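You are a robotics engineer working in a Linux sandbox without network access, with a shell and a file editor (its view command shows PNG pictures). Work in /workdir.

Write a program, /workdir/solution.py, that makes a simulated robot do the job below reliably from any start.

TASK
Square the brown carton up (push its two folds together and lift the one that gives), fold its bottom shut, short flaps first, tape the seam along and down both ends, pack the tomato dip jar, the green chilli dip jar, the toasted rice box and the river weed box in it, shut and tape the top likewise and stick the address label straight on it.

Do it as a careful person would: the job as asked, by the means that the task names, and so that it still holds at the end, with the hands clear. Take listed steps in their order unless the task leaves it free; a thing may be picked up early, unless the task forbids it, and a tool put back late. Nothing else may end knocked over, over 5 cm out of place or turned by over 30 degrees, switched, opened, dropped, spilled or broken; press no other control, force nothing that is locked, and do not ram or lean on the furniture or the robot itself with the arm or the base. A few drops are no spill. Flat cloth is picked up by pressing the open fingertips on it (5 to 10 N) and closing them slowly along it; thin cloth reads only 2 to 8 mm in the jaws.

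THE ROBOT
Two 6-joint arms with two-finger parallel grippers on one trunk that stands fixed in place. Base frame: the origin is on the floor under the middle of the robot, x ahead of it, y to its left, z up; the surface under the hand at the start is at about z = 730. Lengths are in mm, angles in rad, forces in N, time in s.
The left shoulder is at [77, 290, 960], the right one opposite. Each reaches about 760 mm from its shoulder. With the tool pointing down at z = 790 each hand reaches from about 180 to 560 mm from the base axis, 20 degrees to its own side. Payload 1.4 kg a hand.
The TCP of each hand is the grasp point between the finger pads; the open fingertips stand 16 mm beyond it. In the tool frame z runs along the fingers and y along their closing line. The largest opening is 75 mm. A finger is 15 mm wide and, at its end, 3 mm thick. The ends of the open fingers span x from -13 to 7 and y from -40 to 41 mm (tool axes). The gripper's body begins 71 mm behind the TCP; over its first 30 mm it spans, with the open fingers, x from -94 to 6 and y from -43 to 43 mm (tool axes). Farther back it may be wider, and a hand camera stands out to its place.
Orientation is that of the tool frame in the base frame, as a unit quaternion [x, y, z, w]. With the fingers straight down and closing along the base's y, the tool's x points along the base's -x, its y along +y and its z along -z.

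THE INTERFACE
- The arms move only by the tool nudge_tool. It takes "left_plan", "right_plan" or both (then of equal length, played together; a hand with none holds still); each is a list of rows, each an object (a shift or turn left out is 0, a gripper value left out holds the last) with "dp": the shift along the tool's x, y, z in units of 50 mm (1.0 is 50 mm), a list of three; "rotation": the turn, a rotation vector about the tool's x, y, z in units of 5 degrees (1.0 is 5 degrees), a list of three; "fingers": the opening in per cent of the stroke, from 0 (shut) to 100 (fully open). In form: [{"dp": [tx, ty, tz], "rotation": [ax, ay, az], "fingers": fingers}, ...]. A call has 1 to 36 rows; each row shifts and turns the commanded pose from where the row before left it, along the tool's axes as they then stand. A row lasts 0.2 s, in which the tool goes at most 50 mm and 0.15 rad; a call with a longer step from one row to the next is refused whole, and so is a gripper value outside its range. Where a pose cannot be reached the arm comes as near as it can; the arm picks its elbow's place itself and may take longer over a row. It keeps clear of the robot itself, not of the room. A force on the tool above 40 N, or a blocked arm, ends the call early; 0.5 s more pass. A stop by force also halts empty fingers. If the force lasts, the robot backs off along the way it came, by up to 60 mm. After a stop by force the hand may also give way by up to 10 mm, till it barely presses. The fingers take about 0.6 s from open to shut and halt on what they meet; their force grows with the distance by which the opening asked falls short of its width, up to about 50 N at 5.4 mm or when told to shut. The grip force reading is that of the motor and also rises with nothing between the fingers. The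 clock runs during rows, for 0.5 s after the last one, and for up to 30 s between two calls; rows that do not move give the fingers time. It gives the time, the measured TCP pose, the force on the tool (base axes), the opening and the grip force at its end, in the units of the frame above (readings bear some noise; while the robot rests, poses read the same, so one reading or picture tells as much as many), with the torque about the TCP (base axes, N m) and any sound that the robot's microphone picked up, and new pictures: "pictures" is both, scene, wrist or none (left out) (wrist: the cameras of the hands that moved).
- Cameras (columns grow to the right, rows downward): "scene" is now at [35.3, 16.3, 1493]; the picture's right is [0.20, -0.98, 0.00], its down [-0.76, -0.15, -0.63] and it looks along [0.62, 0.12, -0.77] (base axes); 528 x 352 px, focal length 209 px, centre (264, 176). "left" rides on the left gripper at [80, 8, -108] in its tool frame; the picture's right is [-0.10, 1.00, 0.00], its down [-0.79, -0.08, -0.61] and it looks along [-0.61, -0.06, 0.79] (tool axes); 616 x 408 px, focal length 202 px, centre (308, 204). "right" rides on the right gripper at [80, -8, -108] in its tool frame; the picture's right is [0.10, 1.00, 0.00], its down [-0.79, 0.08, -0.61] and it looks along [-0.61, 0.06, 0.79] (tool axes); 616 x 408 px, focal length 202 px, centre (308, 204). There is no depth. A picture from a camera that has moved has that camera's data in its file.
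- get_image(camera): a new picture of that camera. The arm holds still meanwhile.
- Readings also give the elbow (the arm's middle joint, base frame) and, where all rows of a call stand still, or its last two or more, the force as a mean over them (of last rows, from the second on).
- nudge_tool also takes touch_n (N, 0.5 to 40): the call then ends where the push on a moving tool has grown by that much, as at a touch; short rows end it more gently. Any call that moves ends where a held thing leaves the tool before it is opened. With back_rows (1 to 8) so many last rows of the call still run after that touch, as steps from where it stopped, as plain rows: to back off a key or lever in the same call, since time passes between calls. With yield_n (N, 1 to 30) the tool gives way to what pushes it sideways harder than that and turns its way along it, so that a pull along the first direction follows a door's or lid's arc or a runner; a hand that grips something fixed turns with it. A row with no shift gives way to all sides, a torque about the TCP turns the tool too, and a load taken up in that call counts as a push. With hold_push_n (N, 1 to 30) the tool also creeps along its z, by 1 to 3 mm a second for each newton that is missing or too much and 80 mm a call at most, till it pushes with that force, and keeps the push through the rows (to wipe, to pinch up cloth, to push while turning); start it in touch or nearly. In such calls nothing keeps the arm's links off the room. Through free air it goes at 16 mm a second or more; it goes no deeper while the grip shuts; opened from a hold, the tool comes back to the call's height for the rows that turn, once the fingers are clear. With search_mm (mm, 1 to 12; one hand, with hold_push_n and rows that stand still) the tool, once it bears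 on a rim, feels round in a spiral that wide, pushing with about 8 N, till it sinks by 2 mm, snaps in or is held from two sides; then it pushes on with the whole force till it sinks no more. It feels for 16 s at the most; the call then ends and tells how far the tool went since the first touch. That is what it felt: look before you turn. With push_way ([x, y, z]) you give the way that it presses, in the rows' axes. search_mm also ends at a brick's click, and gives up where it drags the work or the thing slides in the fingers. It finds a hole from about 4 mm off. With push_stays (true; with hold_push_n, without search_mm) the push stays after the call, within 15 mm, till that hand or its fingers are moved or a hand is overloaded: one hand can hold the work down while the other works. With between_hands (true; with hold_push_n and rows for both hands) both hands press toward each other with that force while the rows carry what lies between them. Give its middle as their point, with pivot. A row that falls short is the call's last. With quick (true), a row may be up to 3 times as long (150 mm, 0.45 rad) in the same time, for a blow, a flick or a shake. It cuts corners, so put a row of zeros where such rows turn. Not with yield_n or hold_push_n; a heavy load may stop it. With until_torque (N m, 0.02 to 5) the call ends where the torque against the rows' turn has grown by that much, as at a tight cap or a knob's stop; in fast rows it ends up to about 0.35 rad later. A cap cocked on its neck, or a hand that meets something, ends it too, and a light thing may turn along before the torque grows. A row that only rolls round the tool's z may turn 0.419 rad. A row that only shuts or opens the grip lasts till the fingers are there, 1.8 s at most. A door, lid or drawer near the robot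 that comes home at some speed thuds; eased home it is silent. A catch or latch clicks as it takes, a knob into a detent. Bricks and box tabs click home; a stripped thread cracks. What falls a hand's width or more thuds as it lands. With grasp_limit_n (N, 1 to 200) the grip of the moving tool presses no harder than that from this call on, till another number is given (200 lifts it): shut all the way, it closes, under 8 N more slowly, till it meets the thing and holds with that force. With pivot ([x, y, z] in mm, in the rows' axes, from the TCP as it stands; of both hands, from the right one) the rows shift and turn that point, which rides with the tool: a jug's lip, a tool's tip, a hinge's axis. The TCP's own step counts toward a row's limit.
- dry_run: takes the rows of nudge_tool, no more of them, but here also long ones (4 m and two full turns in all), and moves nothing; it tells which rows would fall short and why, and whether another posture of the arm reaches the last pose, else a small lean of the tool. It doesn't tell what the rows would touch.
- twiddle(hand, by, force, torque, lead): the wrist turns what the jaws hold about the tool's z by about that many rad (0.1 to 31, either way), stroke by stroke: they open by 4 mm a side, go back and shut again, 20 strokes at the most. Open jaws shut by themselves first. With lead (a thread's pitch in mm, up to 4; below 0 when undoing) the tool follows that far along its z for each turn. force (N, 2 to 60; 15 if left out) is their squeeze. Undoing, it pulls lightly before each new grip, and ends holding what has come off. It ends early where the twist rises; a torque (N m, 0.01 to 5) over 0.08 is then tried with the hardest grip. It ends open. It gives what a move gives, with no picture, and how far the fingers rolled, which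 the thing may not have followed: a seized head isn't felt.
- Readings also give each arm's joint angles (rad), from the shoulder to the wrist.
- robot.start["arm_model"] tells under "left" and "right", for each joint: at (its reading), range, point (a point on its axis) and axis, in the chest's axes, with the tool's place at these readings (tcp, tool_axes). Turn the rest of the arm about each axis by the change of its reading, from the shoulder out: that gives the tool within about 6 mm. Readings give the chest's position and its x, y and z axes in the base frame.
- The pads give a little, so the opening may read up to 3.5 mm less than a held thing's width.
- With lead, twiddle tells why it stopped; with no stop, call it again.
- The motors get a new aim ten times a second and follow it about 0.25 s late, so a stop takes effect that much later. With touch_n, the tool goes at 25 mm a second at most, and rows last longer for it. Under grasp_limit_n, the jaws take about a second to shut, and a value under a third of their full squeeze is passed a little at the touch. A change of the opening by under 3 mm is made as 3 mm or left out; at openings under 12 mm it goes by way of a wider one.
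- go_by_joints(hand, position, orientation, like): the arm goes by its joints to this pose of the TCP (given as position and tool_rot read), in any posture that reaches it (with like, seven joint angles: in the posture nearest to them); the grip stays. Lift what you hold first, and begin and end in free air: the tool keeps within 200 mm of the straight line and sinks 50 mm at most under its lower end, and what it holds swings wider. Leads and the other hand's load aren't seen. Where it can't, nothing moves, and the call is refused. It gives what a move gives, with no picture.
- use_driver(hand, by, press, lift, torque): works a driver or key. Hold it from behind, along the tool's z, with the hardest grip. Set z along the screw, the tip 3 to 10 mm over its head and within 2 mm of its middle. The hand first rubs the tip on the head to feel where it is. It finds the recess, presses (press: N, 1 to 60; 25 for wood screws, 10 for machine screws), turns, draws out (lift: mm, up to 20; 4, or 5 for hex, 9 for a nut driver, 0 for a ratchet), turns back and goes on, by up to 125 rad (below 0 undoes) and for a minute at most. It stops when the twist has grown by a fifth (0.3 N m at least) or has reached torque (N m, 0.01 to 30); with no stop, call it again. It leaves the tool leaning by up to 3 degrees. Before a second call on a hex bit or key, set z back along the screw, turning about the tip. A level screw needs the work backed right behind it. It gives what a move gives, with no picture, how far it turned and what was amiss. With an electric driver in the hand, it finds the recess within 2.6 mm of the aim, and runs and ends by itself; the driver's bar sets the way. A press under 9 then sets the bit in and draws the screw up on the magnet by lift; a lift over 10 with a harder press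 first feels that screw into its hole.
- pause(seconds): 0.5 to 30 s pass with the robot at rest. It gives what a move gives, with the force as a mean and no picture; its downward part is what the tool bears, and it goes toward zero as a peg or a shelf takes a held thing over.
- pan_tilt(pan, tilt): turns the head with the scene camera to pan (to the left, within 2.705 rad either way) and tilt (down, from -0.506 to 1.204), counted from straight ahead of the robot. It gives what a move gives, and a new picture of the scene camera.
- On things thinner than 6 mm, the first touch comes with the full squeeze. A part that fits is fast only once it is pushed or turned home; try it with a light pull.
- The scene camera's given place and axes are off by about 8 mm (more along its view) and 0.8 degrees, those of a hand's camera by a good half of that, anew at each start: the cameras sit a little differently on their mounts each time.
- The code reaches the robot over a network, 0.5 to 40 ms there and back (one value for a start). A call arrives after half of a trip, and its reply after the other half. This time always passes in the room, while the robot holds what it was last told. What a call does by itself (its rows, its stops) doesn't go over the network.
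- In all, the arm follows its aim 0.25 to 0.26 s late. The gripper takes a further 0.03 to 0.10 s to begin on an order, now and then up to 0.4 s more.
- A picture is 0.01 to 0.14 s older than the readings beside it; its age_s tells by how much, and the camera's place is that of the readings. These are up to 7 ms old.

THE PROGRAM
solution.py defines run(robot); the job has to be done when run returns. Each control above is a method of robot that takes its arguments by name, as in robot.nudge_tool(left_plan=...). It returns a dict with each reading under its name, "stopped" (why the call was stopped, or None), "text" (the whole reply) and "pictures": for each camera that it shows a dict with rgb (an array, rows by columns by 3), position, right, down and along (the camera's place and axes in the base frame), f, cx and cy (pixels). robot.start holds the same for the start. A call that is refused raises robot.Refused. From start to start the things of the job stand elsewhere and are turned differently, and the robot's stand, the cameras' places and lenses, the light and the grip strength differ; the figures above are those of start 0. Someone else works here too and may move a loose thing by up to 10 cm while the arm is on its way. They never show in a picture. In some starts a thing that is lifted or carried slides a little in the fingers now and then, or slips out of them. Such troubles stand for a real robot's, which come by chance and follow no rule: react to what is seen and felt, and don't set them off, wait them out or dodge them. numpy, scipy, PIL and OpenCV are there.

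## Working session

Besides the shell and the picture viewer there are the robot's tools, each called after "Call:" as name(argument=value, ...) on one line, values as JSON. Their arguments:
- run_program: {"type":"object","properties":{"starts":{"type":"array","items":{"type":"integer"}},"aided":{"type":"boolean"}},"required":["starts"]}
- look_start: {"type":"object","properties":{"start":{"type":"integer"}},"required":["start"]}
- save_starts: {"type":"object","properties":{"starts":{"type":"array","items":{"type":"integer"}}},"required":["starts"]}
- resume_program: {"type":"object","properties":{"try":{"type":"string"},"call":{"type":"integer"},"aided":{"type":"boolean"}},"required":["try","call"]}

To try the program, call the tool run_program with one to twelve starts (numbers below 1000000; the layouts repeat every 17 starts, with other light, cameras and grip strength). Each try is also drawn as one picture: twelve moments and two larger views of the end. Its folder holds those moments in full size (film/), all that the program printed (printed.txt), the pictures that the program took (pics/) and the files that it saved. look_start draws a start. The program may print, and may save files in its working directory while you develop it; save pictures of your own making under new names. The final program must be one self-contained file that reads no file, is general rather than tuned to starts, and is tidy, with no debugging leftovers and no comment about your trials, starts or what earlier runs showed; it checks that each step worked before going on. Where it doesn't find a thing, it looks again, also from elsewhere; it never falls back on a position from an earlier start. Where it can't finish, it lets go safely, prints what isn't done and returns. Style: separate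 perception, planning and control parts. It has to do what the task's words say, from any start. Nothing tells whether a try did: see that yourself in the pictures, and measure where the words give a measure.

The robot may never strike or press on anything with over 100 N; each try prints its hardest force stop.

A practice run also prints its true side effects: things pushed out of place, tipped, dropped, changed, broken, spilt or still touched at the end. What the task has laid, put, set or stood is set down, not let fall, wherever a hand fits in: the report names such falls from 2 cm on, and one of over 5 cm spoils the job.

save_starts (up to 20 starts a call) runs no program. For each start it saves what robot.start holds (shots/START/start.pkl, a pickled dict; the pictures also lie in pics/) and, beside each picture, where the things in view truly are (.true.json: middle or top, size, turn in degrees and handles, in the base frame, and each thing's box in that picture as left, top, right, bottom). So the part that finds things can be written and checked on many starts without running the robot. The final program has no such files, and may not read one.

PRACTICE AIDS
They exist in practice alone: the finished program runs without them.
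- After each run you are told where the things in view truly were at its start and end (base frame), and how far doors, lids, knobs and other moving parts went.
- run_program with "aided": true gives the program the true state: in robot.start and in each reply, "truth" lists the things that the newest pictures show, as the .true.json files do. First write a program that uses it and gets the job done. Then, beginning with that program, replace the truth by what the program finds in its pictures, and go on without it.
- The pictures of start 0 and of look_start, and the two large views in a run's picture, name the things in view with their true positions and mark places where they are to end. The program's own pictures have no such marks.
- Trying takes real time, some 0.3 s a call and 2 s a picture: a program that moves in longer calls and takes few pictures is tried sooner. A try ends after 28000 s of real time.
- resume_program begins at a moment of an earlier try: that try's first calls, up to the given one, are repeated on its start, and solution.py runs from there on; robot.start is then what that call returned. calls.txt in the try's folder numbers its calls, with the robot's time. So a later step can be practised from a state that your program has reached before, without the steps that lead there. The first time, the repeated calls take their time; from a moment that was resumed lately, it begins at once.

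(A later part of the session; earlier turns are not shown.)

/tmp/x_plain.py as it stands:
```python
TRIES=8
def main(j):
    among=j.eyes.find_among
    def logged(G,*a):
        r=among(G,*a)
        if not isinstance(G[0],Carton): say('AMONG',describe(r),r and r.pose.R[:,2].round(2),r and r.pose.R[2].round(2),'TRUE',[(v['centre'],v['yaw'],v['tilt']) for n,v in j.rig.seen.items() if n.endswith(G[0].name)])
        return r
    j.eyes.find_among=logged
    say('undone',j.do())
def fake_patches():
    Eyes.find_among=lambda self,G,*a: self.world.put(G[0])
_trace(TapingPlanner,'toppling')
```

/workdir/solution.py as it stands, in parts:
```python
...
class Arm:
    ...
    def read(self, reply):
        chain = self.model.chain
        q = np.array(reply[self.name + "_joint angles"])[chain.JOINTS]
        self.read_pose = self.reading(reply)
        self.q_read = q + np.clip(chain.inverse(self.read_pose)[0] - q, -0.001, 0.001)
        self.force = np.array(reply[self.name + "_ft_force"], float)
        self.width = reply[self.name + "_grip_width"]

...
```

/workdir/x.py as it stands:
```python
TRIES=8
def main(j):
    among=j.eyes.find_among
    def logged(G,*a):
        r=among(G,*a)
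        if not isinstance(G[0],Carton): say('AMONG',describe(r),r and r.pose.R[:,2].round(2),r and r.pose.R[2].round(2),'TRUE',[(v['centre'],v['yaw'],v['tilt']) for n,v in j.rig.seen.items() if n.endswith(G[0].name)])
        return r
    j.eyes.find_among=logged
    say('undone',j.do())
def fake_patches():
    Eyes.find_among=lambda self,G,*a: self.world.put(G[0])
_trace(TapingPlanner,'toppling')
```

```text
truly, at the start (base frame, mm): tomato dip jar middle [304.0, 63.0, 763.0], turned -94.0 degrees; brown carton inside top [417.0, -109.0, 808.0], turned -115.0 degrees; green chilli dip jar middle [357.0, 173.0, 763.0], turned 62.0 degrees; toasted rice box middle [507.0, 48.0, 750.0], turned -45.0 degrees; river weed box middle [459.0, 160.0, 747.0], turned -69.0 degrees; address label middle [656.0, 137.0, 805.0], turned -94.0 degrees; brown carton front bottom flap middle [377.0, -90.0, 732.0], turned to 0.0 degrees (shut 90.0, open 0.0); brown carton back bottom flap middle [313.0, -225.0, 741.0], turned to 0.0 degrees (shut 90.0, open 0.0); brown carton left bottom flap middle [393.0, -64.0, 738.0], turned to 0.0 degrees (shut 90.0, open 0.0); brown carton left wall middle [468.0, -100.0, 738.0], turned to 2.0 degrees (shut 90.0, open 0.0); brown carton back wall middle [391.0, -262.0, 741.0], turned to 178.0 degrees (shut 90.0, open 0.0); brown carton left top flap middle [542.0, -135.0, 738.0], turned to 0.0 degrees (shut 90.0, open 0.0); brown carton front top flap middle [533.0, -164.0, 732.0], turned to 0.0 degrees (shut 90.0, open 0.0); brown carton back top flap middle [468.0, -299.0, 741.0], turned to 0.0 degrees (shut 90.0, open 0.0); copper die middle [416.0, 280.0, 742.0], turned -90.0 degrees; brass die middle [416.0, 360.0, 742.0], turned -90.0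 degrees
truly, at the end (base frame, mm): brown carton middle [549.0, -90.0, 780.0], turned -51.0 degrees; tomato dip jar middle [475.0, -55.0, 770.0], turned 90.0 degrees; address label middle [512.0, -125.0, 830.0], turned -139.0 degrees; black die middle [416.0, 440.0, 742.0], turned -90.0 degrees; brass die middle [416.0, 360.0, 742.0], turned -90.0 degrees; copper die middle [416.0, 280.0, 742.0], turned -90.0 degrees; wing nut middle [511.0, 440.0, 740.0], turned -90.0 degrees; wing nut middle [511.0, 365.0, 740.0], turned -90.0 degrees; noodle press base middle [468.0, 630.0, 818.0], turned -90.0 degrees; hand wheel middle [511.0, 280.0, 737.0], turned -90.0 degrees
truly, parts that move: brown carton front bottom flap turns from 90 (shut) to 0 (open) degrees: 0 at the start, -3.7 to 90.3 on the way, 90 at the end; brown carton back bottom flap turns from 90 (shut) to 0 (open) degrees: 0 at the start, -16.7 to 90.3 on the way, 90 at the end; brown carton left bottom flap turns from 90 (shut) to 0 (open) degrees: 0 at the start, 0 to 103.6 on the way, 89.7 at the end; brown carton left wall turns from 90 (shut) to 0 (open) degrees: 2 at the start, 2 to 135 on the way, 89.7 at the end; brown carton back wall turns from 90 (shut) to 0 (open) degrees: 178 at the start, 45 to 178 on the way, 90.3 at the end; brown carton left top flap turns from 90 (shut) to 0 (open) degrees: 0 at the start, -0.1 to 99.8 on the way, 89.9 at the end; brown carton front top flap turns from 90 (shut) to 0 (open) degrees: 0 at the start, -9.1 to 90.3 on the way, 90.2 at the end; brown carton back top flap turns from 90 (shut) to 0 (open) degrees: 0 at the start, -1.5 to 90.3 on the way, 89.9 at the end
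The carton is packed, taped and labelled.

start 1004: the program ran to its end; ended at 1526 s after 1161 calls; force stops 0; side effects: none; picture: runs/127_start1004/film.png
truly, at the start (base frame, mm): brown carton middle [456.0, -158.0, 732.0], turned -71.0 degrees; tomato dip jar middle [393.0, 34.0, 763.0], turned -55.0 degrees; brown carton inside top [416.0, -172.0, 808.0], turned -71.0 degrees; green chilli dip jar middle [379.0, 140.0, 763.0], turned -137.0 degrees; toasted rice box middle [542.0, 31.0, 750.0], turned -97.0 degrees; river weed box middle [504.0, 117.0, 747.0], turned -79.0 degrees; address label middle [646.0, 74.0, 805.0], turned -97.0 degrees; brown carton left bottom flap middle [368.0, -156.0, 738.0], turned to 0.0 degrees (shut 90.0, open 0.0); brown carton front bottom flap middle [375.0, -186.0, 732.0], turned to 0.0 degrees (shut 90.0, open 0.0); copper die middle [466.0, 230.0, 742.0], turned -90.0 degrees; brown carton left wall middle [446.0, -129.0, 738.0], turned to 2.0 degrees (shut 90.0, open 0.0); brown carton back bottom flap middle [424.0, -328.0, 741.0], turned to 0.0 degrees (shut 90.0, open 0.0); brass die middle [466.0, 310.0, 742.0], turned -90.0 degrees; brown carton left top flap middle [524.0, -102.0, 738.0], turned to 0.0 degrees (shut 90.0, open 0.0); brown carton back wall middle [505.0, -299.0, 741.0], turned to 178.0 degrees (shut 90.0, open 0.0); hand wheel middle [561.0, 230.0, 737.0], turned -90.0 degrees
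truly, at the end (base frame, mm): brown carton middle [555.0, -86.0, 780.0], turned -49.0 degrees; address label middle [520.0, -118.0, 830.0], turned -139.0 degrees; black die middle [466.0, 390.0, 742.0], turned -90.0 degrees; brass die middle [466.0, 310.0, 742.0], turned -90.0 degrees; copper die middle [466.0, 230.0, 742.0], turned -90.0 degrees; noodle press base middle [518.0, 580.0, 818.0], turned -90.0 degrees; wing nut middle [561.0, 390.0, 740.0], turned -90.0 degrees; wing nut middle [561.0, 315.0, 740.0], turned -90.0 degrees
truly, parts that move: brown carton left bottom flap turns from 90 (shut) to 0 (open) degrees: 0 at the start, 0 to 107.7 on the way, 89.7 at the end; brown carton front bottom flap turns from 90 (shut) to 0 (open) degrees: 0 at the start, -2 to 90.3 on the way, 90 at the end; brown carton left wall turns from 90 (shut) to 0 (open) degrees: 2 at the start, 2 to 135 on the way, 89.4 at the end; brown carton back bottom flap turns from 90 (shut) to 0 (open) degrees: 0 at the start, -27.4 to 90.3 on the way, 90 at the end; brown carton left top flap turns from 90 (shut) to 0 (open) degrees: 0 at the start, 0 to 109.6 on the way, 89.8 at the end; brown carton back wall turns from 90 (shut) to 0 (open) degrees: 178 at the start, 45 to 178 on the way, 90.6 at the end; brown carton front top flap turns from 90 (shut) to 0 (open) degrees: 0 at the start, -9.9 to 90.3 on the way, 90.1 at the end; brown carton back top flap turns from 90 (shut) to 0 (open) degrees: 0 at the start, -0.3 to 90.3 on the way, 89.9 at the end
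Trouble with the step 'tape its bottom': the carton does not stay in its place
Trouble with the step 'fold its top': a move ended early: stopped in row 5 (left hand): the arm was blocked; the commanded pose is now the measured one
The carton is packed, taped and labelled.

start 1005: the program ran to its end; ended at 1748 s after 1243 calls; force stops 0; side effects: none; picture: runs/127_start1005/film.png
truly, at the start (base frame, mm): tomato dip jar middle [557.0, 136.0, 763.0], turned 172.0 degrees; brown carton inside top [375.0, -54.0, 808.0], turned -134.0 degrees; green chilli dip jar middle [502.0, 207.0, 763.0], turned -170.0 degrees; toasted rice box middle [480.0, 70.0, 750.0], turned 54.0 degrees; river weed box middle [588.0, 36.0, 747.0], turned -48.0 degrees; address label middle [672.0, -19.0, 805.0], turned -135.0 degrees; brown carton back bottom flap middle [239.0, -130.0, 741.0], turned to 0.0 degrees (shut 90.0, open 0.0); brown carton back wall middle [300.0, -191.0, 741.0], turned to 178.0 degrees (shut 90.0, open 0.0); brown carton front bottom flap middle [344.0, -23.0, 732.0], turned to 0.0 degrees (shut 90.0, open 0.0); brown carton left bottom flap middle [368.0, -5.0, 738.0], turned to 0.0 degrees (shut 90.0, open 0.0); brown carton left wall middle [427.0, -62.0, 738.0], turned to 2.0 degrees (shut 90.0, open 0.0); brown carton back top flap middle [362.0, -251.0, 741.0], turned to 0.0 degrees (shut 90.0, open 0.0); brown carton front top flap middle [467.0, -144.0, 732.0], turned to 0.0 degrees (shut 90.0, open 0.0); brown carton left top flap middle [485.0, -120.0, 738.0], turned to 0.0 degrees (shut 90.0, open 0.0); red tape gun middle [208.0, -339.0, 759.0], turned -38.0 degrees; copper die middle [669.0, 222.0, 742.0],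 turned -135.0 degrees
truly, at the end (base frame, mm): brown carton middle [545.0, -80.0, 780.0], turned -51.0 degrees; address label middle [507.0, -114.0, 830.0], turned -141.0 degrees; red tape gun middle [207.0, -341.0, 759.0], turned -38.0 degrees; light switch rocker middle [448.0, -660.0, 1193.0], turned to 7.0 degrees (shut -7.0, open 7.0)
truly, parts that move: brown carton back bottom flap turns from 90 (shut) to 0 (open) degrees: 0 at the start, -27.1 to 90.3 on the way, 90 at the end; brown carton back wall turns from 90 (shut) to 0 (open) degrees: 178 at the start, 45 to 178 on the way, 91.3 at the end; brown carton front bottom flap turns from 90 (shut) to 0 (open) degrees: 0 at the start, -3 to 90.3 on the way, 90 at the end; brown carton left bottom flap turns from 90 (shut) to 0 (open) degrees: 0 at the start, 0 to 101 on the way, 89.7 at the end; brown carton left wall turns from 90 (shut) to 0 (open) degrees: 2 at the start, 2 to 135 on the way, 88.7 at the end; brown carton back top flap turns from 90 (shut) to 0 (open) degrees: 0 at the start, -2 to 90.3 on the way, 89.8 at the end; brown carton front top flap turns from 90 (shut) to 0 (open) degrees: 0 at the start, -13.9 to 90.3 on the way, 90.1 at the end; brown carton left top flap turns from 90 (shut) to 0 (open) degrees: 0 at the start, -0.4 to 102.4 on the way, 89.8 at the end
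The carton is packed, taped and labelled.

start 1006: the program ran to its end; ended at 1632 s after 1203 calls; force stops 0; side effects: none; picture: runs/127_start1006/film.png
truly, at the start (base frame, mm): tomato dip jar middle [425.0, 74.0, 763.0], turned -155.0 degrees; brown carton inside top [481.0, -142.0, 808.0], turned -83.0 degrees; green chilli dip jar middle [373.0, 154.0, 763.0], turned 174.0 degrees; toasted rice box middle [674.0, -26.0, 750.0], turned 97.0 degrees; river weed box middle [474.0, 148.0, 747.0], turned -88.0 degrees; address label middle [617.0, 97.0, 805.0], turned -82.0 degrees; brown carton left bottom flap middle [438.0, -117.0, 738.0], turned to 0.0 degrees (shut 90.0, open 0.0); brown carton front bottom flap middle [438.0, -147.0, 732.0], turned to 0.0 degrees (shut 90.0, open 0.0); copper die middle [466.0, 280.0, 742.0], turned -90.0 degrees; brown carton left wall middle [520.0, -107.0, 738.0], turned to 2.0 degrees (shut 90.0, open 0.0); brown carton back bottom flap middle [455.0, -296.0, 741.0], turned to 0.0 degrees (shut 90.0, open 0.0); brass die middle [466.0, 360.0, 742.0], turned -90.0 degrees; brown carton back wall middle [541.0, -286.0, 741.0], turned to 178.0 degrees (shut 90.0, open 0.0); hand wheel middle [561.0, 280.0, 737.0], turned -90.0 degrees; brown carton left top flap middle [602.0, -97.0, 738.0], turned to 0.0 degrees (shut 90.0, open 0.0); brown carton front top flap middle [609.0, -127.0, 732.0], turned to 0.0 degrees (shut 90.0, open 0.0)
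truly, at the end (base frame, mm): brown carton middle [555.0, -100.0, 780.0], turned -51.0 degrees; address label middle [519.0, -128.0, 830.0], turned -141.0 degrees; black die middle [466.0, 440.0, 742.0], turned -90.0 degrees; brass die middle [466.0, 360.0, 742.0], turned -90.0 degrees; copper die middle [466.0, 280.0, 742.0], turned -90.0 degrees; wing nut middle [561.0, 440.0, 740.0], turned -90.0 degrees; wing nut middle [561.0, 365.0, 740.0], turned -90.0 degrees; noodle press base middle [518.0, 630.0, 818.0], turned -90.0 degrees; hand wheel middle [561.0, 280.0, 737.0], turned -90.0 degrees
truly, parts that move: brown carton left bottom flap turns from 90 (shut) to 0 (open) degrees: 0 at the start, 0 to 103.9 on the way, 89.7 at the end; brown carton front bottom flap turns from 90 (shut) to 0 (open) degrees: 0 at the start, -1.9 to 90.3 on the way, 90 at the end; brown carton left wall turns from 90 (shut) to 0 (open) degrees: 2 at the start, 2 to 135 on the way, 89.9 at the end; brown carton back bottom flap turns from 90 (shut) to 0 (open) degrees: 0 at the start, -27.5 to 90.3 on the way, 90 at the end; brown carton back wall turns from 90 (shut) to 0 (open) degrees: 178 at the start, 45 to 178 on the way, 90.1 at the end; brown carton left top flap turns from 90 (shut) to 0 (open) degrees: 0 at the start, 0 to 98.8 on the way, 89.9 at the end; brown carton front top flap turns from 90 (shut) to 0 (open) degrees: 0 at the start, -8.1 to 90.3 on the way, 90.2 at the end; brown carton back top flap turns from 90 (shut) to 0 (open) degrees: 0 at the start, -2.6 to 90.3 on the way, 89.9 at the end
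Trouble with the step 'tape its bottom': a move ended early: stopped in row 5 (right hand): the held thing left the tool; the commanded pose is now the measured one
Trouble with the step 'pack the river weed box': the grip missed the river weed box
The carton is packed, taped and labelled.

start 1007: the program ran to its end; ended at 1731 s after 1275 calls; force stops 0; side effects: none; picture: runs/127_start1007/film.png
truly, at the start (base frame, mm): tomato dip jar middle [374.0, 17.0, 763.0], turned -14.0 degrees; brown carton inside top [462.0, -131.0, 808.0], turned -82.0 degrees; green chilli dip jar middle [457.0, 36.0, 763.0], turned -118.0 degrees; toasted rice box middle [697.0, -185.0, 750.0], turned 14.0 degrees; river weed box middle [583.0, 68.0, 747.0], turned -80.0 degrees; address label middle [690.0, 48.0, 805.0], turned -82.0 degrees; brown carton front bottom flap middle [418.0, -138.0, 732.0], turned to 0.0 degrees (shut 90.0, open 0.0); brown carton left bottom flap middle [418.0, -107.0, 738.0], turned to 0.0 degrees (shut 90.0, open 0.0); brown carton back bottom flap middle [440.0, -286.0, 741.0], turned to 0.0 degrees (shut 90.0, open 0.0); brown carton left wall middle [499.0, -95.0, 738.0], turned to 2.0 degrees (shut 90.0, open 0.0); brown carton back wall middle [525.0, -273.0, 741.0], turned to 178.0 degrees (shut 90.0, open 0.0); brown carton left top flap middle [581.0, -83.0, 738.0], turned to 0.0 degrees (shut 90.0, open 0.0); brown carton front top flap middle [589.0, -113.0, 732.0], turned to 0.0 degrees (shut 90.0, open 0.0); brown carton back top flap middle [611.0, -261.0, 741.0], turned to 0.0 degrees (shut 90.0, open 0.0); black die middle [516.0, 390.0, 742.0], turned -90.0 degrees; brass die middle [516.0, 310.0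, 742.0], turned -90.0 degrees
truly, at the end (base frame, mm): brown carton middle [562.0, -91.0, 780.0], turned -52.0 degrees; address label middle [523.0, -120.0, 830.0], turned -141.0 degrees; black die middle [516.0, 390.0, 742.0], turned -90.0 degrees; brass die middle [516.0, 310.0, 742.0], turned -90.0 degrees; copper die middle [516.0, 230.0, 742.0], turned -90.0 degrees; noodle press base middle [568.0, 580.0, 818.0], turned -90.0 degrees
truly, parts that move: brown carton front bottom flap turns from 90 (shut) to 0 (open) degrees: 0 at the start, -2.2 to 90.3 on the way, 90 at the end; brown carton left bottom flap turns from 90 (shut) to 0 (open) degrees: 0 at the start, 0 to 102.9 on the way, 89.7 at the end; brown carton back bottom flap turns from 90 (shut) to 0 (open) degrees: 0 at the start, -24.6 to 90.3 on the way, 90 at the end; brown carton left wall turns from 90 (shut) to 0 (open) degrees: 2 at the start, 2 to 135 on the way, 89.7 at the end; brown carton back wall turns from 90 (shut) to 0 (open) degrees: 178 at the start, 45 to 178 on the way, 90.3 at the end; brown carton left top flap turns from 90 (shut) to 0 (open) degrees: 0 at the start, 0 to 99 on the way, 89.9 at the end; brown carton front top flap turns from 90 (shut) to 0 (open) degrees: 0 at the start, -8.6 to 90.3 on the way, 90.2 at the end; brown carton back top flap turns from 90 (shut) to 0 (open) degrees: 0 at the start, -1.4 to 90.3 on the way, 90 at the end
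Trouble with the step 'tape its bottom': the tape on the bottom has a gap
The carton is packed, taped and labelled.

start 1008: the program ran to its end; ended at 1728 s after 1258 calls; force stops 0; side effects: none; picture: runs/127_start1008/film.png
truly, at the start (base frame, mm): brown carton middle [442.0, -131.0, 732.0], turned -83.0 degrees; tomato dip jar middle [474.0, 133.0, 763.0], turned -75.0 degrees; brown carton inside top [400.0, -136.0, 808.0], turned -83.0 degrees; green chilli dip jar middle [381.0, 132.0, 763.0], turned -157.0 degrees; toasted rice box middle [627.0, 25.0, 750.0], turned 73.0 degrees; river weed box middle [582.0, 121.0, 747.0], turned -123.0 degrees; address label middle [736.0, 132.0, 805.0], turned -97.0 degrees; brown carton left bottom flap middle [356.0, -112.0, 738.0], turned to 0.0 degrees (shut 90.0, open 0.0); brown carton front bottom flap middle [356.0, -142.0, 732.0], turned to 0.0 degrees (shut 90.0, open 0.0); brown carton left wall middle [438.0, -101.0, 738.0], turned to 2.0 degrees (shut 90.0, open 0.0); brown carton back bottom flap middle [376.0, -291.0, 741.0], turned to 0.0 degrees (shut 90.0, open 0.0); brown carton back wall middle [461.0, -280.0, 741.0], turned to 178.0 degrees (shut 90.0, open 0.0); black die middle [516.0, 440.0, 742.0], turned -90.0 degrees; brown carton left top flap middle [520.0, -91.0, 738.0], turned to 0.0 degrees (shut 90.0, open 0.0); brown carton front top flap middle [528.0, -120.0, 732.0], turned to 0.0 degrees (shut 90.0, open 0.0); brass die middle [516.0, 360.0, 742.0], turned -90.0 degrees
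truly, at the end (base frame, mm): brown carton middle [565.0, -87.0, 780.0], turned -48.0 degrees; address label middle [527.0, -119.0, 830.0], turned -138.0 degrees; black die middle [516.0, 440.0, 742.0], turned -90.0 degrees; brass die middle [516.0, 360.0, 742.0], turned -90.0 degrees; copper die middle [516.0, 280.0, 742.0], turned -90.0 degrees
truly, parts that move: brown carton left bottom flap turns from 90 (shut) to 0 (open) degrees: 0 at the start, 0 to 102.3 on the way, 89.7 at the end; brown carton front bottom flap turns from 90 (shut) to 0 (open) degrees: 0 at the start, -3.7 to 90.3 on the way, 90 at the end; brown carton left wall turns from 90 (shut) to 0 (open) degrees: 2 at the start, 2 to 135 on the way, 88.6 at the end; brown carton back bottom flap turns from 90 (shut) to 0 (open) degrees: 0 at the start, -28.8 to 90.3 on the way, 90 at the end; brown carton back wall turns from 90 (shut) to 0 (open) degrees: 178 at the start, 45 to 178 on the way, 91.4 at the end; brown carton left top flap turns from 90 (shut) to 0 (open) degrees: 0 at the start, -1.3 to 103.5 on the way, 89.8 at the end; brown carton front top flap turns from 90 (shut) to 0 (open) degrees: 0 at the start, -9.3 to 90.3 on the way, 90.2 at the end; brown carton back top flap turns from 90 (shut) to 0 (open) degrees: 0 at the start, -1 to 90.3 on the way, 89.9 at the end
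Trouble with the step 'square the carton up': the grip missed the tomato dip jar
Trouble with the step 'stand it bottom up': the right hand cannot reach a place
Trouble with the step 'tape its top': the roller left its way
The carton is packed, taped and labelled.

start 1009: the program ran to its end; ended at 1481 s after 1077 calls; force stops 0; side effects: none; picture: runs/127_start1009/film.png
truly, at the start (base frame, mm): brown carton middle [508.0, -167.0, 732.0], turned -94.0 degrees; tomato dip jar middle [419.0, 20.0, 763.0], turned 50.0 degrees; brown carton inside top [466.0, -164.0, 808.0], turned -94.0 degrees; green chilli dip jar middle [428.0, 117.0, 763.0], turned -171.0 degrees; toasted rice box middle [609.0, 23.0, 750.0], turned -126.0 degrees; river weed box middle [553.0, 143.0, 747.0], turned -113.0 degrees; address label middle [710.0, 74.0, 805.0], turned -90.0 degrees; brown carton left bottom flap middle [427.0, -131.0, 738.0], turned to 0.0 degrees (shut 90.0, open 0.0); brown carton front bottom flap middle [421.0, -161.0, 732.0], turned to 0.0 degrees (shut 90.0, open 0.0); brown carton back bottom flap middle [412.0, -311.0, 741.0], turned to 0.0 degrees (shut 90.0, open 0.0); brown carton left wall middle [510.0, -136.0, 738.0], turned to 2.0 degrees (shut 90.0, open 0.0); black die middle [516.0, 390.0, 742.0], turned -90.0 degrees; brass die middle [516.0, 310.0, 742.0], turned -90.0 degrees; brown carton back wall middle [498.0, -316.0, 741.0], turned to 178.0 degrees (shut 90.0, open 0.0); brown carton left top flap middle [592.0, -142.0, 738.0], turned to 0.0 degrees (shut 90.0, open 0.0); noodle press base middle [568.0, 580.0, 818.0], turned -90.0 degrees
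truly, at the end (base frame, mm): brown carton middle [559.0, -95.0, 780.0], turned -52.0 degrees; address label middle [522.0, -125.0, 830.0], turned -142.0 degrees; black die middle [516.0, 390.0, 742.0], turned -90.0 degrees; brass die middle [516.0, 310.0, 742.0], turned -90.0 degrees; copper die middle [516.0, 230.0, 742.0], turned -90.0 degrees; noodle press base middle [568.0, 580.0, 818.0], turned -90.0 degrees
truly, parts that move: brown carton left bottom flap turns from 90 (shut) to 0 (open) degrees: 0 at the start, 0 to 103.9 on the way, 89.7 at the end; brown carton front bottom flap turns from 90 (shut) to 0 (open) degrees: 0 at the start, -0.1 to 90.3 on the way, 90 at the end; brown carton back bottom flap turns from 90 (shut) to 0 (open) degrees: 0 at the start, -7.1 to 90.3 on the way, 90 at the end; brown carton left wall turns from 90 (shut) to 0 (open) degrees: 2 at the start, 2 to 135 on the way, 88.7 at the end; brown carton back wall turns from 90 (shut) to 0 (open) degrees: 178 at the start, 45 to 178 on the way, 91.3 at the end; brown carton left top flap turns from 90 (shut) to 0 (open) degrees: 0 at the start, 0 to 101.2 on the way, 89.8 at the end; brown carton front top flap turns from 90 (shut) to 0 (open) degrees: 0 at the start, -7.1 to 90.3 on the way, 90.2 at the end; brown carton back top flap turns from 90 (shut) to 0 (open) degrees: 0 at the start, -1.8 to 90.3 on the way, 89.8 at the end
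The carton is packed, taped and labelled.

start 1010: the program ran to its end; ended at 1497 s after 1071 calls; force stops 0; side effects: none; picture: runs/127_start1010/film.png
truly, at the start (base frame, mm): brown carton middle [448.0, -171.0, 732.0], turned -102.0 degrees; tomato dip jar middle [390.0, 7.0, 763.0], turned -179.0 degrees; brown carton inside top [406.0, -163.0, 808.0], turned -102.0 degrees; green chilli dip jar middle [409.0, 99.0, 763.0], turned 19.0 degrees; toasted rice box middle [584.0, -31.0, 750.0], turned -93.0 degrees; river weed box middle [537.0, 59.0, 747.0], turned 116.0 degrees; address label middle [644.0, 84.0, 805.0], turned -97.0 degrees; brown carton back bottom flap middle [333.0, -301.0, 741.0], turned to 0.0 degrees (shut 90.0, open 0.0); brown carton front bottom flap middle [363.0, -154.0, 732.0], turned to 0.0 degrees (shut 90.0, open 0.0); brown carton left bottom flap middle [373.0, -126.0, 738.0], turned to 0.0 degrees (shut 90.0, open 0.0); brown carton back wall middle [418.0, -318.0, 741.0], turned to 178.0 degrees (shut 90.0, open 0.0); brown carton left wall middle [454.0, -142.0, 738.0], turned to 2.0 degrees (shut 90.0, open 0.0); black die middle [466.0, 390.0, 742.0], turned -90.0 degrees; brown carton back top flap middle [502.0, -336.0, 741.0], turned to 0.0 degrees (shut 90.0, open 0.0); brown carton front top flap middle [532.0, -189.0, 732.0], turned to 0.0 degrees (shut 90.0, open 0.0); brown carton left top flap middle [534.0, -158.0, 738.0], turned to 0.0 degrees (shut 90.0, open 0.0)
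truly, at the end (base frame, mm): brown carton middle [551.0, -93.0, 780.0], turned -51.0 degrees; tomato dip jar middle [475.0, -57.0, 770.0], turned -158.0 degrees; address label middle [513.0, -131.0, 831.0], turned -139.0 degrees; black die middle [466.0, 390.0, 742.0], turned -90.0 degrees; brass die middle [466.0, 310.0, 742.0], turned -90.0 degrees; copper die middle [466.0, 230.0, 742.0], turned -90.0 degrees; noodle press base middle [518.0, 580.0, 818.0], turned -90.0 degrees; wing nut middle [561.0, 390.0, 740.0], turned -90.0 degrees; wing nut middle [561.0, 315.0, 740.0], turned -90.0 degrees
truly, parts that move: brown carton back bottom flap turns from 90 (shut) to 0 (open) degrees: 0 at the start, -23.7 to 90.3 on the way, 90 at the end; brown carton front bottom flap turns from 90 (shut) to 0 (open) degrees: 0 at the start, -2 to 90.3 on the way, 90 at the end; brown carton left bottom flap turns from 90 (shut) to 0 (open) degrees: 0 at the start, 0 to 104.1 on the way, 89.7 at the end; brown carton back wall turns from 90 (shut) to 0 (open) degrees: 178 at the start, 45 to 178 on the way, 90.3 at the end; brown carton left wall turns from 90 (shut) to 0 (open) degrees: 2 at the start, 2 to 135 on the way, 89.7 at the end; brown carton back top flap turns from 90 (shut) to 0 (open) degrees: 0 at the start, -7.2 to 90.3 on the way, 89.9 at the end; brown carton front top flap turns from 90 (shut) to 0 (open) degrees: 0 at the start, -9 to 90.3 on the way, 90.2 at the end; brown carton left top flap turns from 90 (shut) to 0 (open) degrees: 0 at the start, 0 to 104.1 on the way, 89.9 at the end
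Trouble with the step 'put the tape gun back': a move ended early: stopped in row 16 (right hand): the held thing left the tool; the commanded pose is now the measured one
The carton is packed, taped and labelled.

start 1011: the program ran to its end; ended at 1465 s after 1074 calls; force stops 0; side effects: none; picture: runs/127_start1011/film.png
truly, at the start (base frame, mm): tomato dip jar middle [387.0, 80.0, 763.0], turned -70.0 degrees; brown carton inside top [511.0, -120.0, 808.0], turned -124.0 degrees; green chilli dip jar middle [360.0, -62.0, 763.0], turned 80.0 degrees; toasted rice box middle [393.0, 167.0, 750.0], turned -78.0 degrees; river weed box middle [544.0, 153.0, 747.0], turned -171.0 degrees; address label middle [695.0, 117.0, 805.0], turned -74.0 degrees; brown carton back bottom flap middle [391.0, -220.0, 741.0], turned to 0.0 degrees (shut 90.0, open 0.0); black die middle [466.0, 440.0, 742.0], turned -90.0 degrees; brown carton front bottom flap middle [474.0, -95.0, 732.0], turned to 0.0 degrees (shut 90.0, open 0.0); brass die middle [466.0, 360.0, 742.0], turned -90.0 degrees; brown carton left bottom flap middle [494.0, -73.0, 738.0], turned to 0.0 degrees (shut 90.0, open 0.0); brown carton back wall middle [463.0, -268.0, 741.0], turned to 178.0 degrees (shut 90.0, open 0.0); copper die middle [466.0, 280.0, 742.0], turned -90.0 degrees; brown carton left wall middle [563.0, -118.0, 738.0], turned to 2.0 degrees (shut 90.0, open 0.0); wing nut middle [561.0, 440.0, 740.0], turned -90.0 degrees; wing nut middle [561.0, 365.0, 740.0], turned -90.0 degrees
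truly, at the end (base frame, mm): brown carton middle [550.0, -90.0, 780.0], turned -50.0 degrees; tomato dip jar middle [476.0, -55.0, 770.0], turned 141.0 degrees; address label middle [511.0, -121.0, 830.0], turned -140.0 degrees; black die middle [466.0, 440.0, 742.0], turned -90.0 degrees; brass die middle [466.0, 360.0, 742.0], turned -90.0 degrees; copper die middle [466.0, 280.0, 742.0], turned -90.0 degrees; wing nut middle [561.0, 440.0, 740.0], turned -90.0 degrees; wing nut middle [561.0, 365.0, 740.0], turned -90.0 degrees; noodle press base middle [518.0, 630.0, 818.0], turned -90.0 degrees; hand wheel middle [561.0, 280.0, 737.0], turned -90.0 degrees
truly, parts that move: brown carton back bottom flap turns from 90 (shut) to 0 (open) degrees: 0 at the start, -25.7 to 90.3 on the way, 90 at the end; brown carton front bottom flap turns from 90 (shut) to 0 (open) degrees: 0 at the start, -1.9 to 90.3 on the way, 90 at the end; brown carton left bottom flap turns from 90 (shut) to 0 (open) degrees: 0 at the start, 0 to 103.1 on the way, 89.7 at the end; brown carton back wall turns from 90 (shut) to 0 (open) degrees: 178 at the start, 45 to 178 on the way, 91.5 at the end; brown carton left wall turns from 90 (shut) to 0 (open) degrees: 2 at the start, 2 to 135 on the way, 88.5 at the end; brown carton back top flap turns from 90 (shut) to 0 (open) degrees: 0 at the start, -0.4 to 90.3 on the way, 89.9 at the end; brown carton front top flap turns from 90 (shut) to 0 (open) degrees: 0 at the start, -8.4 to 90.3 on the way, 90.2 at the end; brown carton left top flap turns from 90 (shut) to 0 (open) degrees: 0 at the start, 0 to 104.4 on the way, 89.8 at the end
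The carton is packed, taped and labelled.
```

```bash
cd /workdir
ls runs/127_start1000/pics | tail -32; sed -n '150,215p' runs/127_start1000/calls.txt | awk '{printf "%s:%s:%s ", $1,$2,substr($4,1,5)}'
```

```text
296_scene.json
296_scene.png
297_scene.json
297_scene.png
303_scene.json
303_scene.png
304_scene.json
304_scene.png
305_scene.json
305_scene.png
311_scene.json
311_scene.png
312_scene.json
312_scene.png
313_scene.json
313_scene.png
319_scene.json
319_scene.png
320_scene.json
320_scene.png
321_scene.json
321_scene.png
327_scene.json
327_scene.png
328_scene.json
328_scene.png
329_scene.json
329_scene.png
335_scene.json
335_scene.png
336_scene.json
336_scene.png
150:193.8:nudge 151:195.1:nudge 152:195.1:get_i 153:198.0:nudge 154:198.0:get_i 155:198.8:nudge 156:199.5:nudge 157:200.2:nudge 158:200.9:nudge 159:202.2:nudge 160:202.9:nudge 161:203.8:nudge 162:206.9:nudge 163:207.8:nudge 164:210.7:nudge 165:211.4:go_by 166:212.2:nudge 167:212.9:nudge 168:214.2:nudge 169:214.9:nudge 170:216.0:nudge 171:217.3:nudge 172:217.4:get_i 173:223.3:nudge 174:225.7:nudge 175:225.7:get_i 176:225.7:get_i 177:225.7:get_i 178:226.9:nudge 179:227.6:nudge 180:228.3:nudge 181:229.2:nudge 182:230.7:nudge 183:232.0:nudge 184:232.9:nudge 185:233.9:nudge 186:234.9:nudge 187:235.6:nudge 188:236.3:nudge 189:237.1:nudge 190:238.0:nudge 191:238.9:nudge 192:239.6:nudge 193:240.5:nudge 194:241.6:nudge 195:242.5:nudge 196:243.6:nudge 197:244.8:nudge 198:246.1:nudge 199:247.4:nudge 200:248.7:nudge 201:249.9:nudge 202:253.6:nudge 203:254.3:go_by 204:256.4:nudge 205:257.2:go_by 206:257.2:get_i 207:258.8:get_i 208:258.9:get_i 209:263.0:nudge 210:265.4:nudge 211:265.4:get_i 212:265.4:get_i 213:265.5:get_i 214:266.6:nudge 215:267.3:nudge 
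```

View /workdir/runs/127_start1000/film.png

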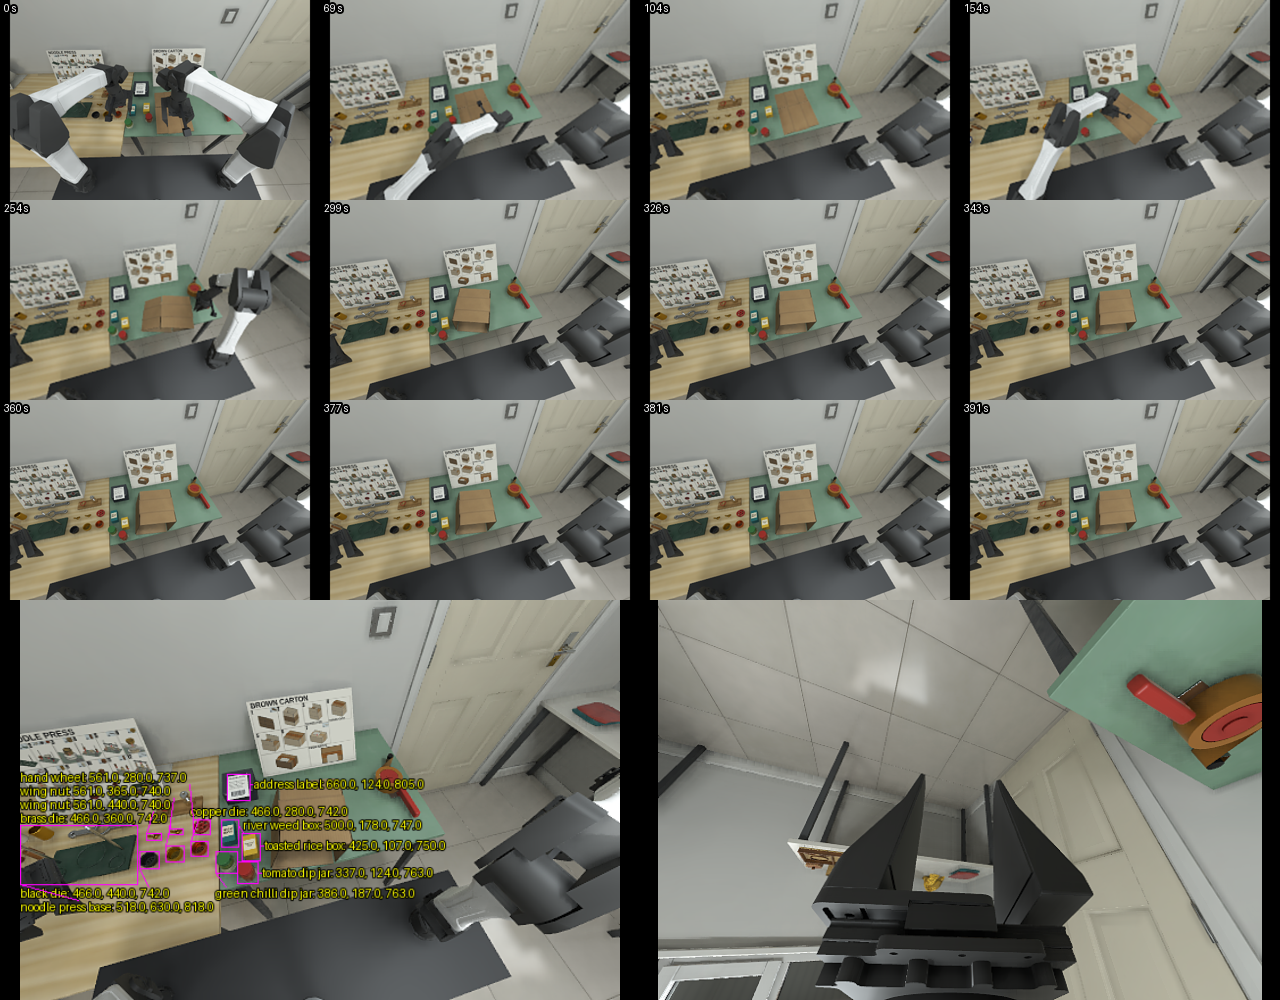

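```bash
cd /workdir && ls runs/127_start1000/pics | grep png | tail -32 | head -20 | tr '\n' ' '; sed -n '228,275p' runs/127_start1000/calls.txt | awk '{printf "%s:%s:%s ", $1,$2,substr($4,1,5)}'; cat runs/127_start1000/pics/296_scene.json | head -c 600; cat > /tmp/s.py <<'E'
import cv2,glob,numpy as np
fs=sorted(glob.glob('/workdir/runs/127_start1000/pics/*.png'))
fs=[f for f in fs if 250<=int(f.split('/')[-1][:3])<=297]
ims=[]
for f in fs[-15:]:
    im=cv2.imread(f)
    if 'scene' in f: im=im[110:270,170:410]
    im=cv2.resize(im,(300,200)); cv2.putText(im,f.split('/')[-1][:-4],(3,14),0,.5,(0,255,255),1); ims.append(im)
ims+=[ims[0]*0]*(-len(ims)%4)
cv2.imwrite('/workdir/pics/a.png',np.vstack([np.hstack(ims[i:i+4]) for i in range(0,len(ims),4)]))
E
python /tmp/s.py
```

```text
238_left.png 239_right.png 240_scene.png 264_scene.png 265_left.png 266_scene.png 267_scene.png 271_left.png 272_scene.png 279_scene.png 280_scene.png 281_scene.png 287_scene.png 288_scene.png 289_scene.png 295_scene.png 296_scene.png 297_scene.png 303_scene.png 304_scene.png 228:284.5:nudge 229:289.0:pause 230:290.0:nudge 231:290.9:nudge 232:293.6:nudge 233:296.6:nudge 234:297.3:go_by 235:297.3:get_i 236:298.5:get_i 237:298.5:get_i 238:298.8:get_i 239:314.1:nudge 240:314.8:go_by 241:314.8:get_i 242:314.9:get_i 243:316.4:nudge 244:317.2:nudge 245:319.7:nudge 246:324.6:nudge 247:325.4:nudge 248:326.1:nudge 249:326.1:get_i 250:326.2:get_i 251:330.1:get_i 252:331.8:nudge 253:332.6:nudge 254:333.3:nudge 255:334.0:nudge 256:334.7:nudge 257:334.7:get_i 258:334.8:get_i 259:338.7:get_i 260:340.4:nudge 261:341.1:nudge 262:341.8:nudge 263:342.5:nudge 264:343.3:nudge 265:343.3:get_i 266:343.4:get_i 267:347.1:get_i 268:348.8:nudge 269:349.5:nudge 270:350.3:nudge 271:351.0:nudge 272:351.7:nudge 273:351.7:get_i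 274:351.8:get_i 275:355.6:get_i {"position": [30.3, -19.4, 1487.7], "right": [-0.2458, -0.9693, 0.0], "down": [-0.7889, 0.2, -0.5811], "along": [0.5633, -0.1428, -0.8138], "f": 205.2, "cx": 264.0, "cy": 176.0, "age_s": 0.115}
```

View /workdir/pics/a.png

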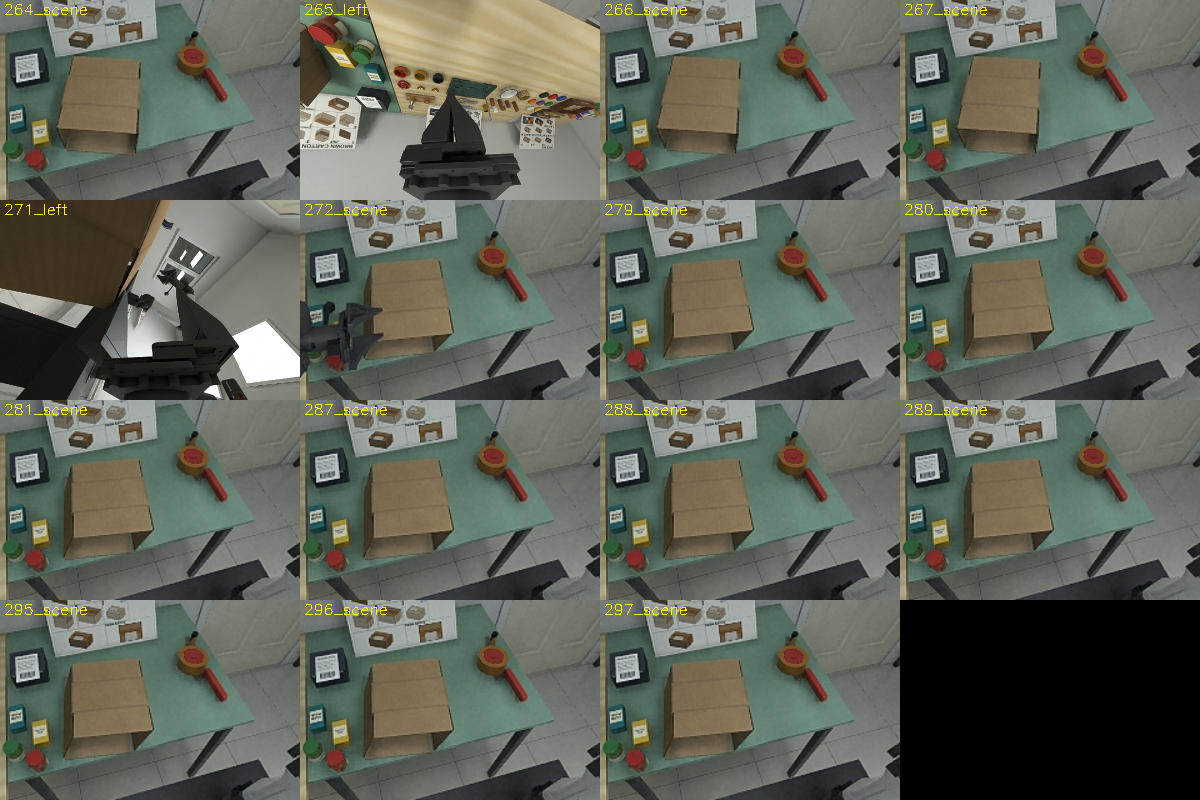

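```bash
cd /workdir && cp solution.py /tmp/solution_127.py && (sed 's/^TRIES=8/TRIES=2; STOP="tape1"/' /tmp/x_plain.py > x.py) && cat src/*.py devh.py x.py > solution.py && python -c "import ast;ast.parse(open('solution.py').read())" && head -3 x.py; cp /tmp/solution_127.py old/solution_127.py
```

```text
TRIES=2; STOP="tape1"
def main(j):
    among=j.eyes.find_among
```

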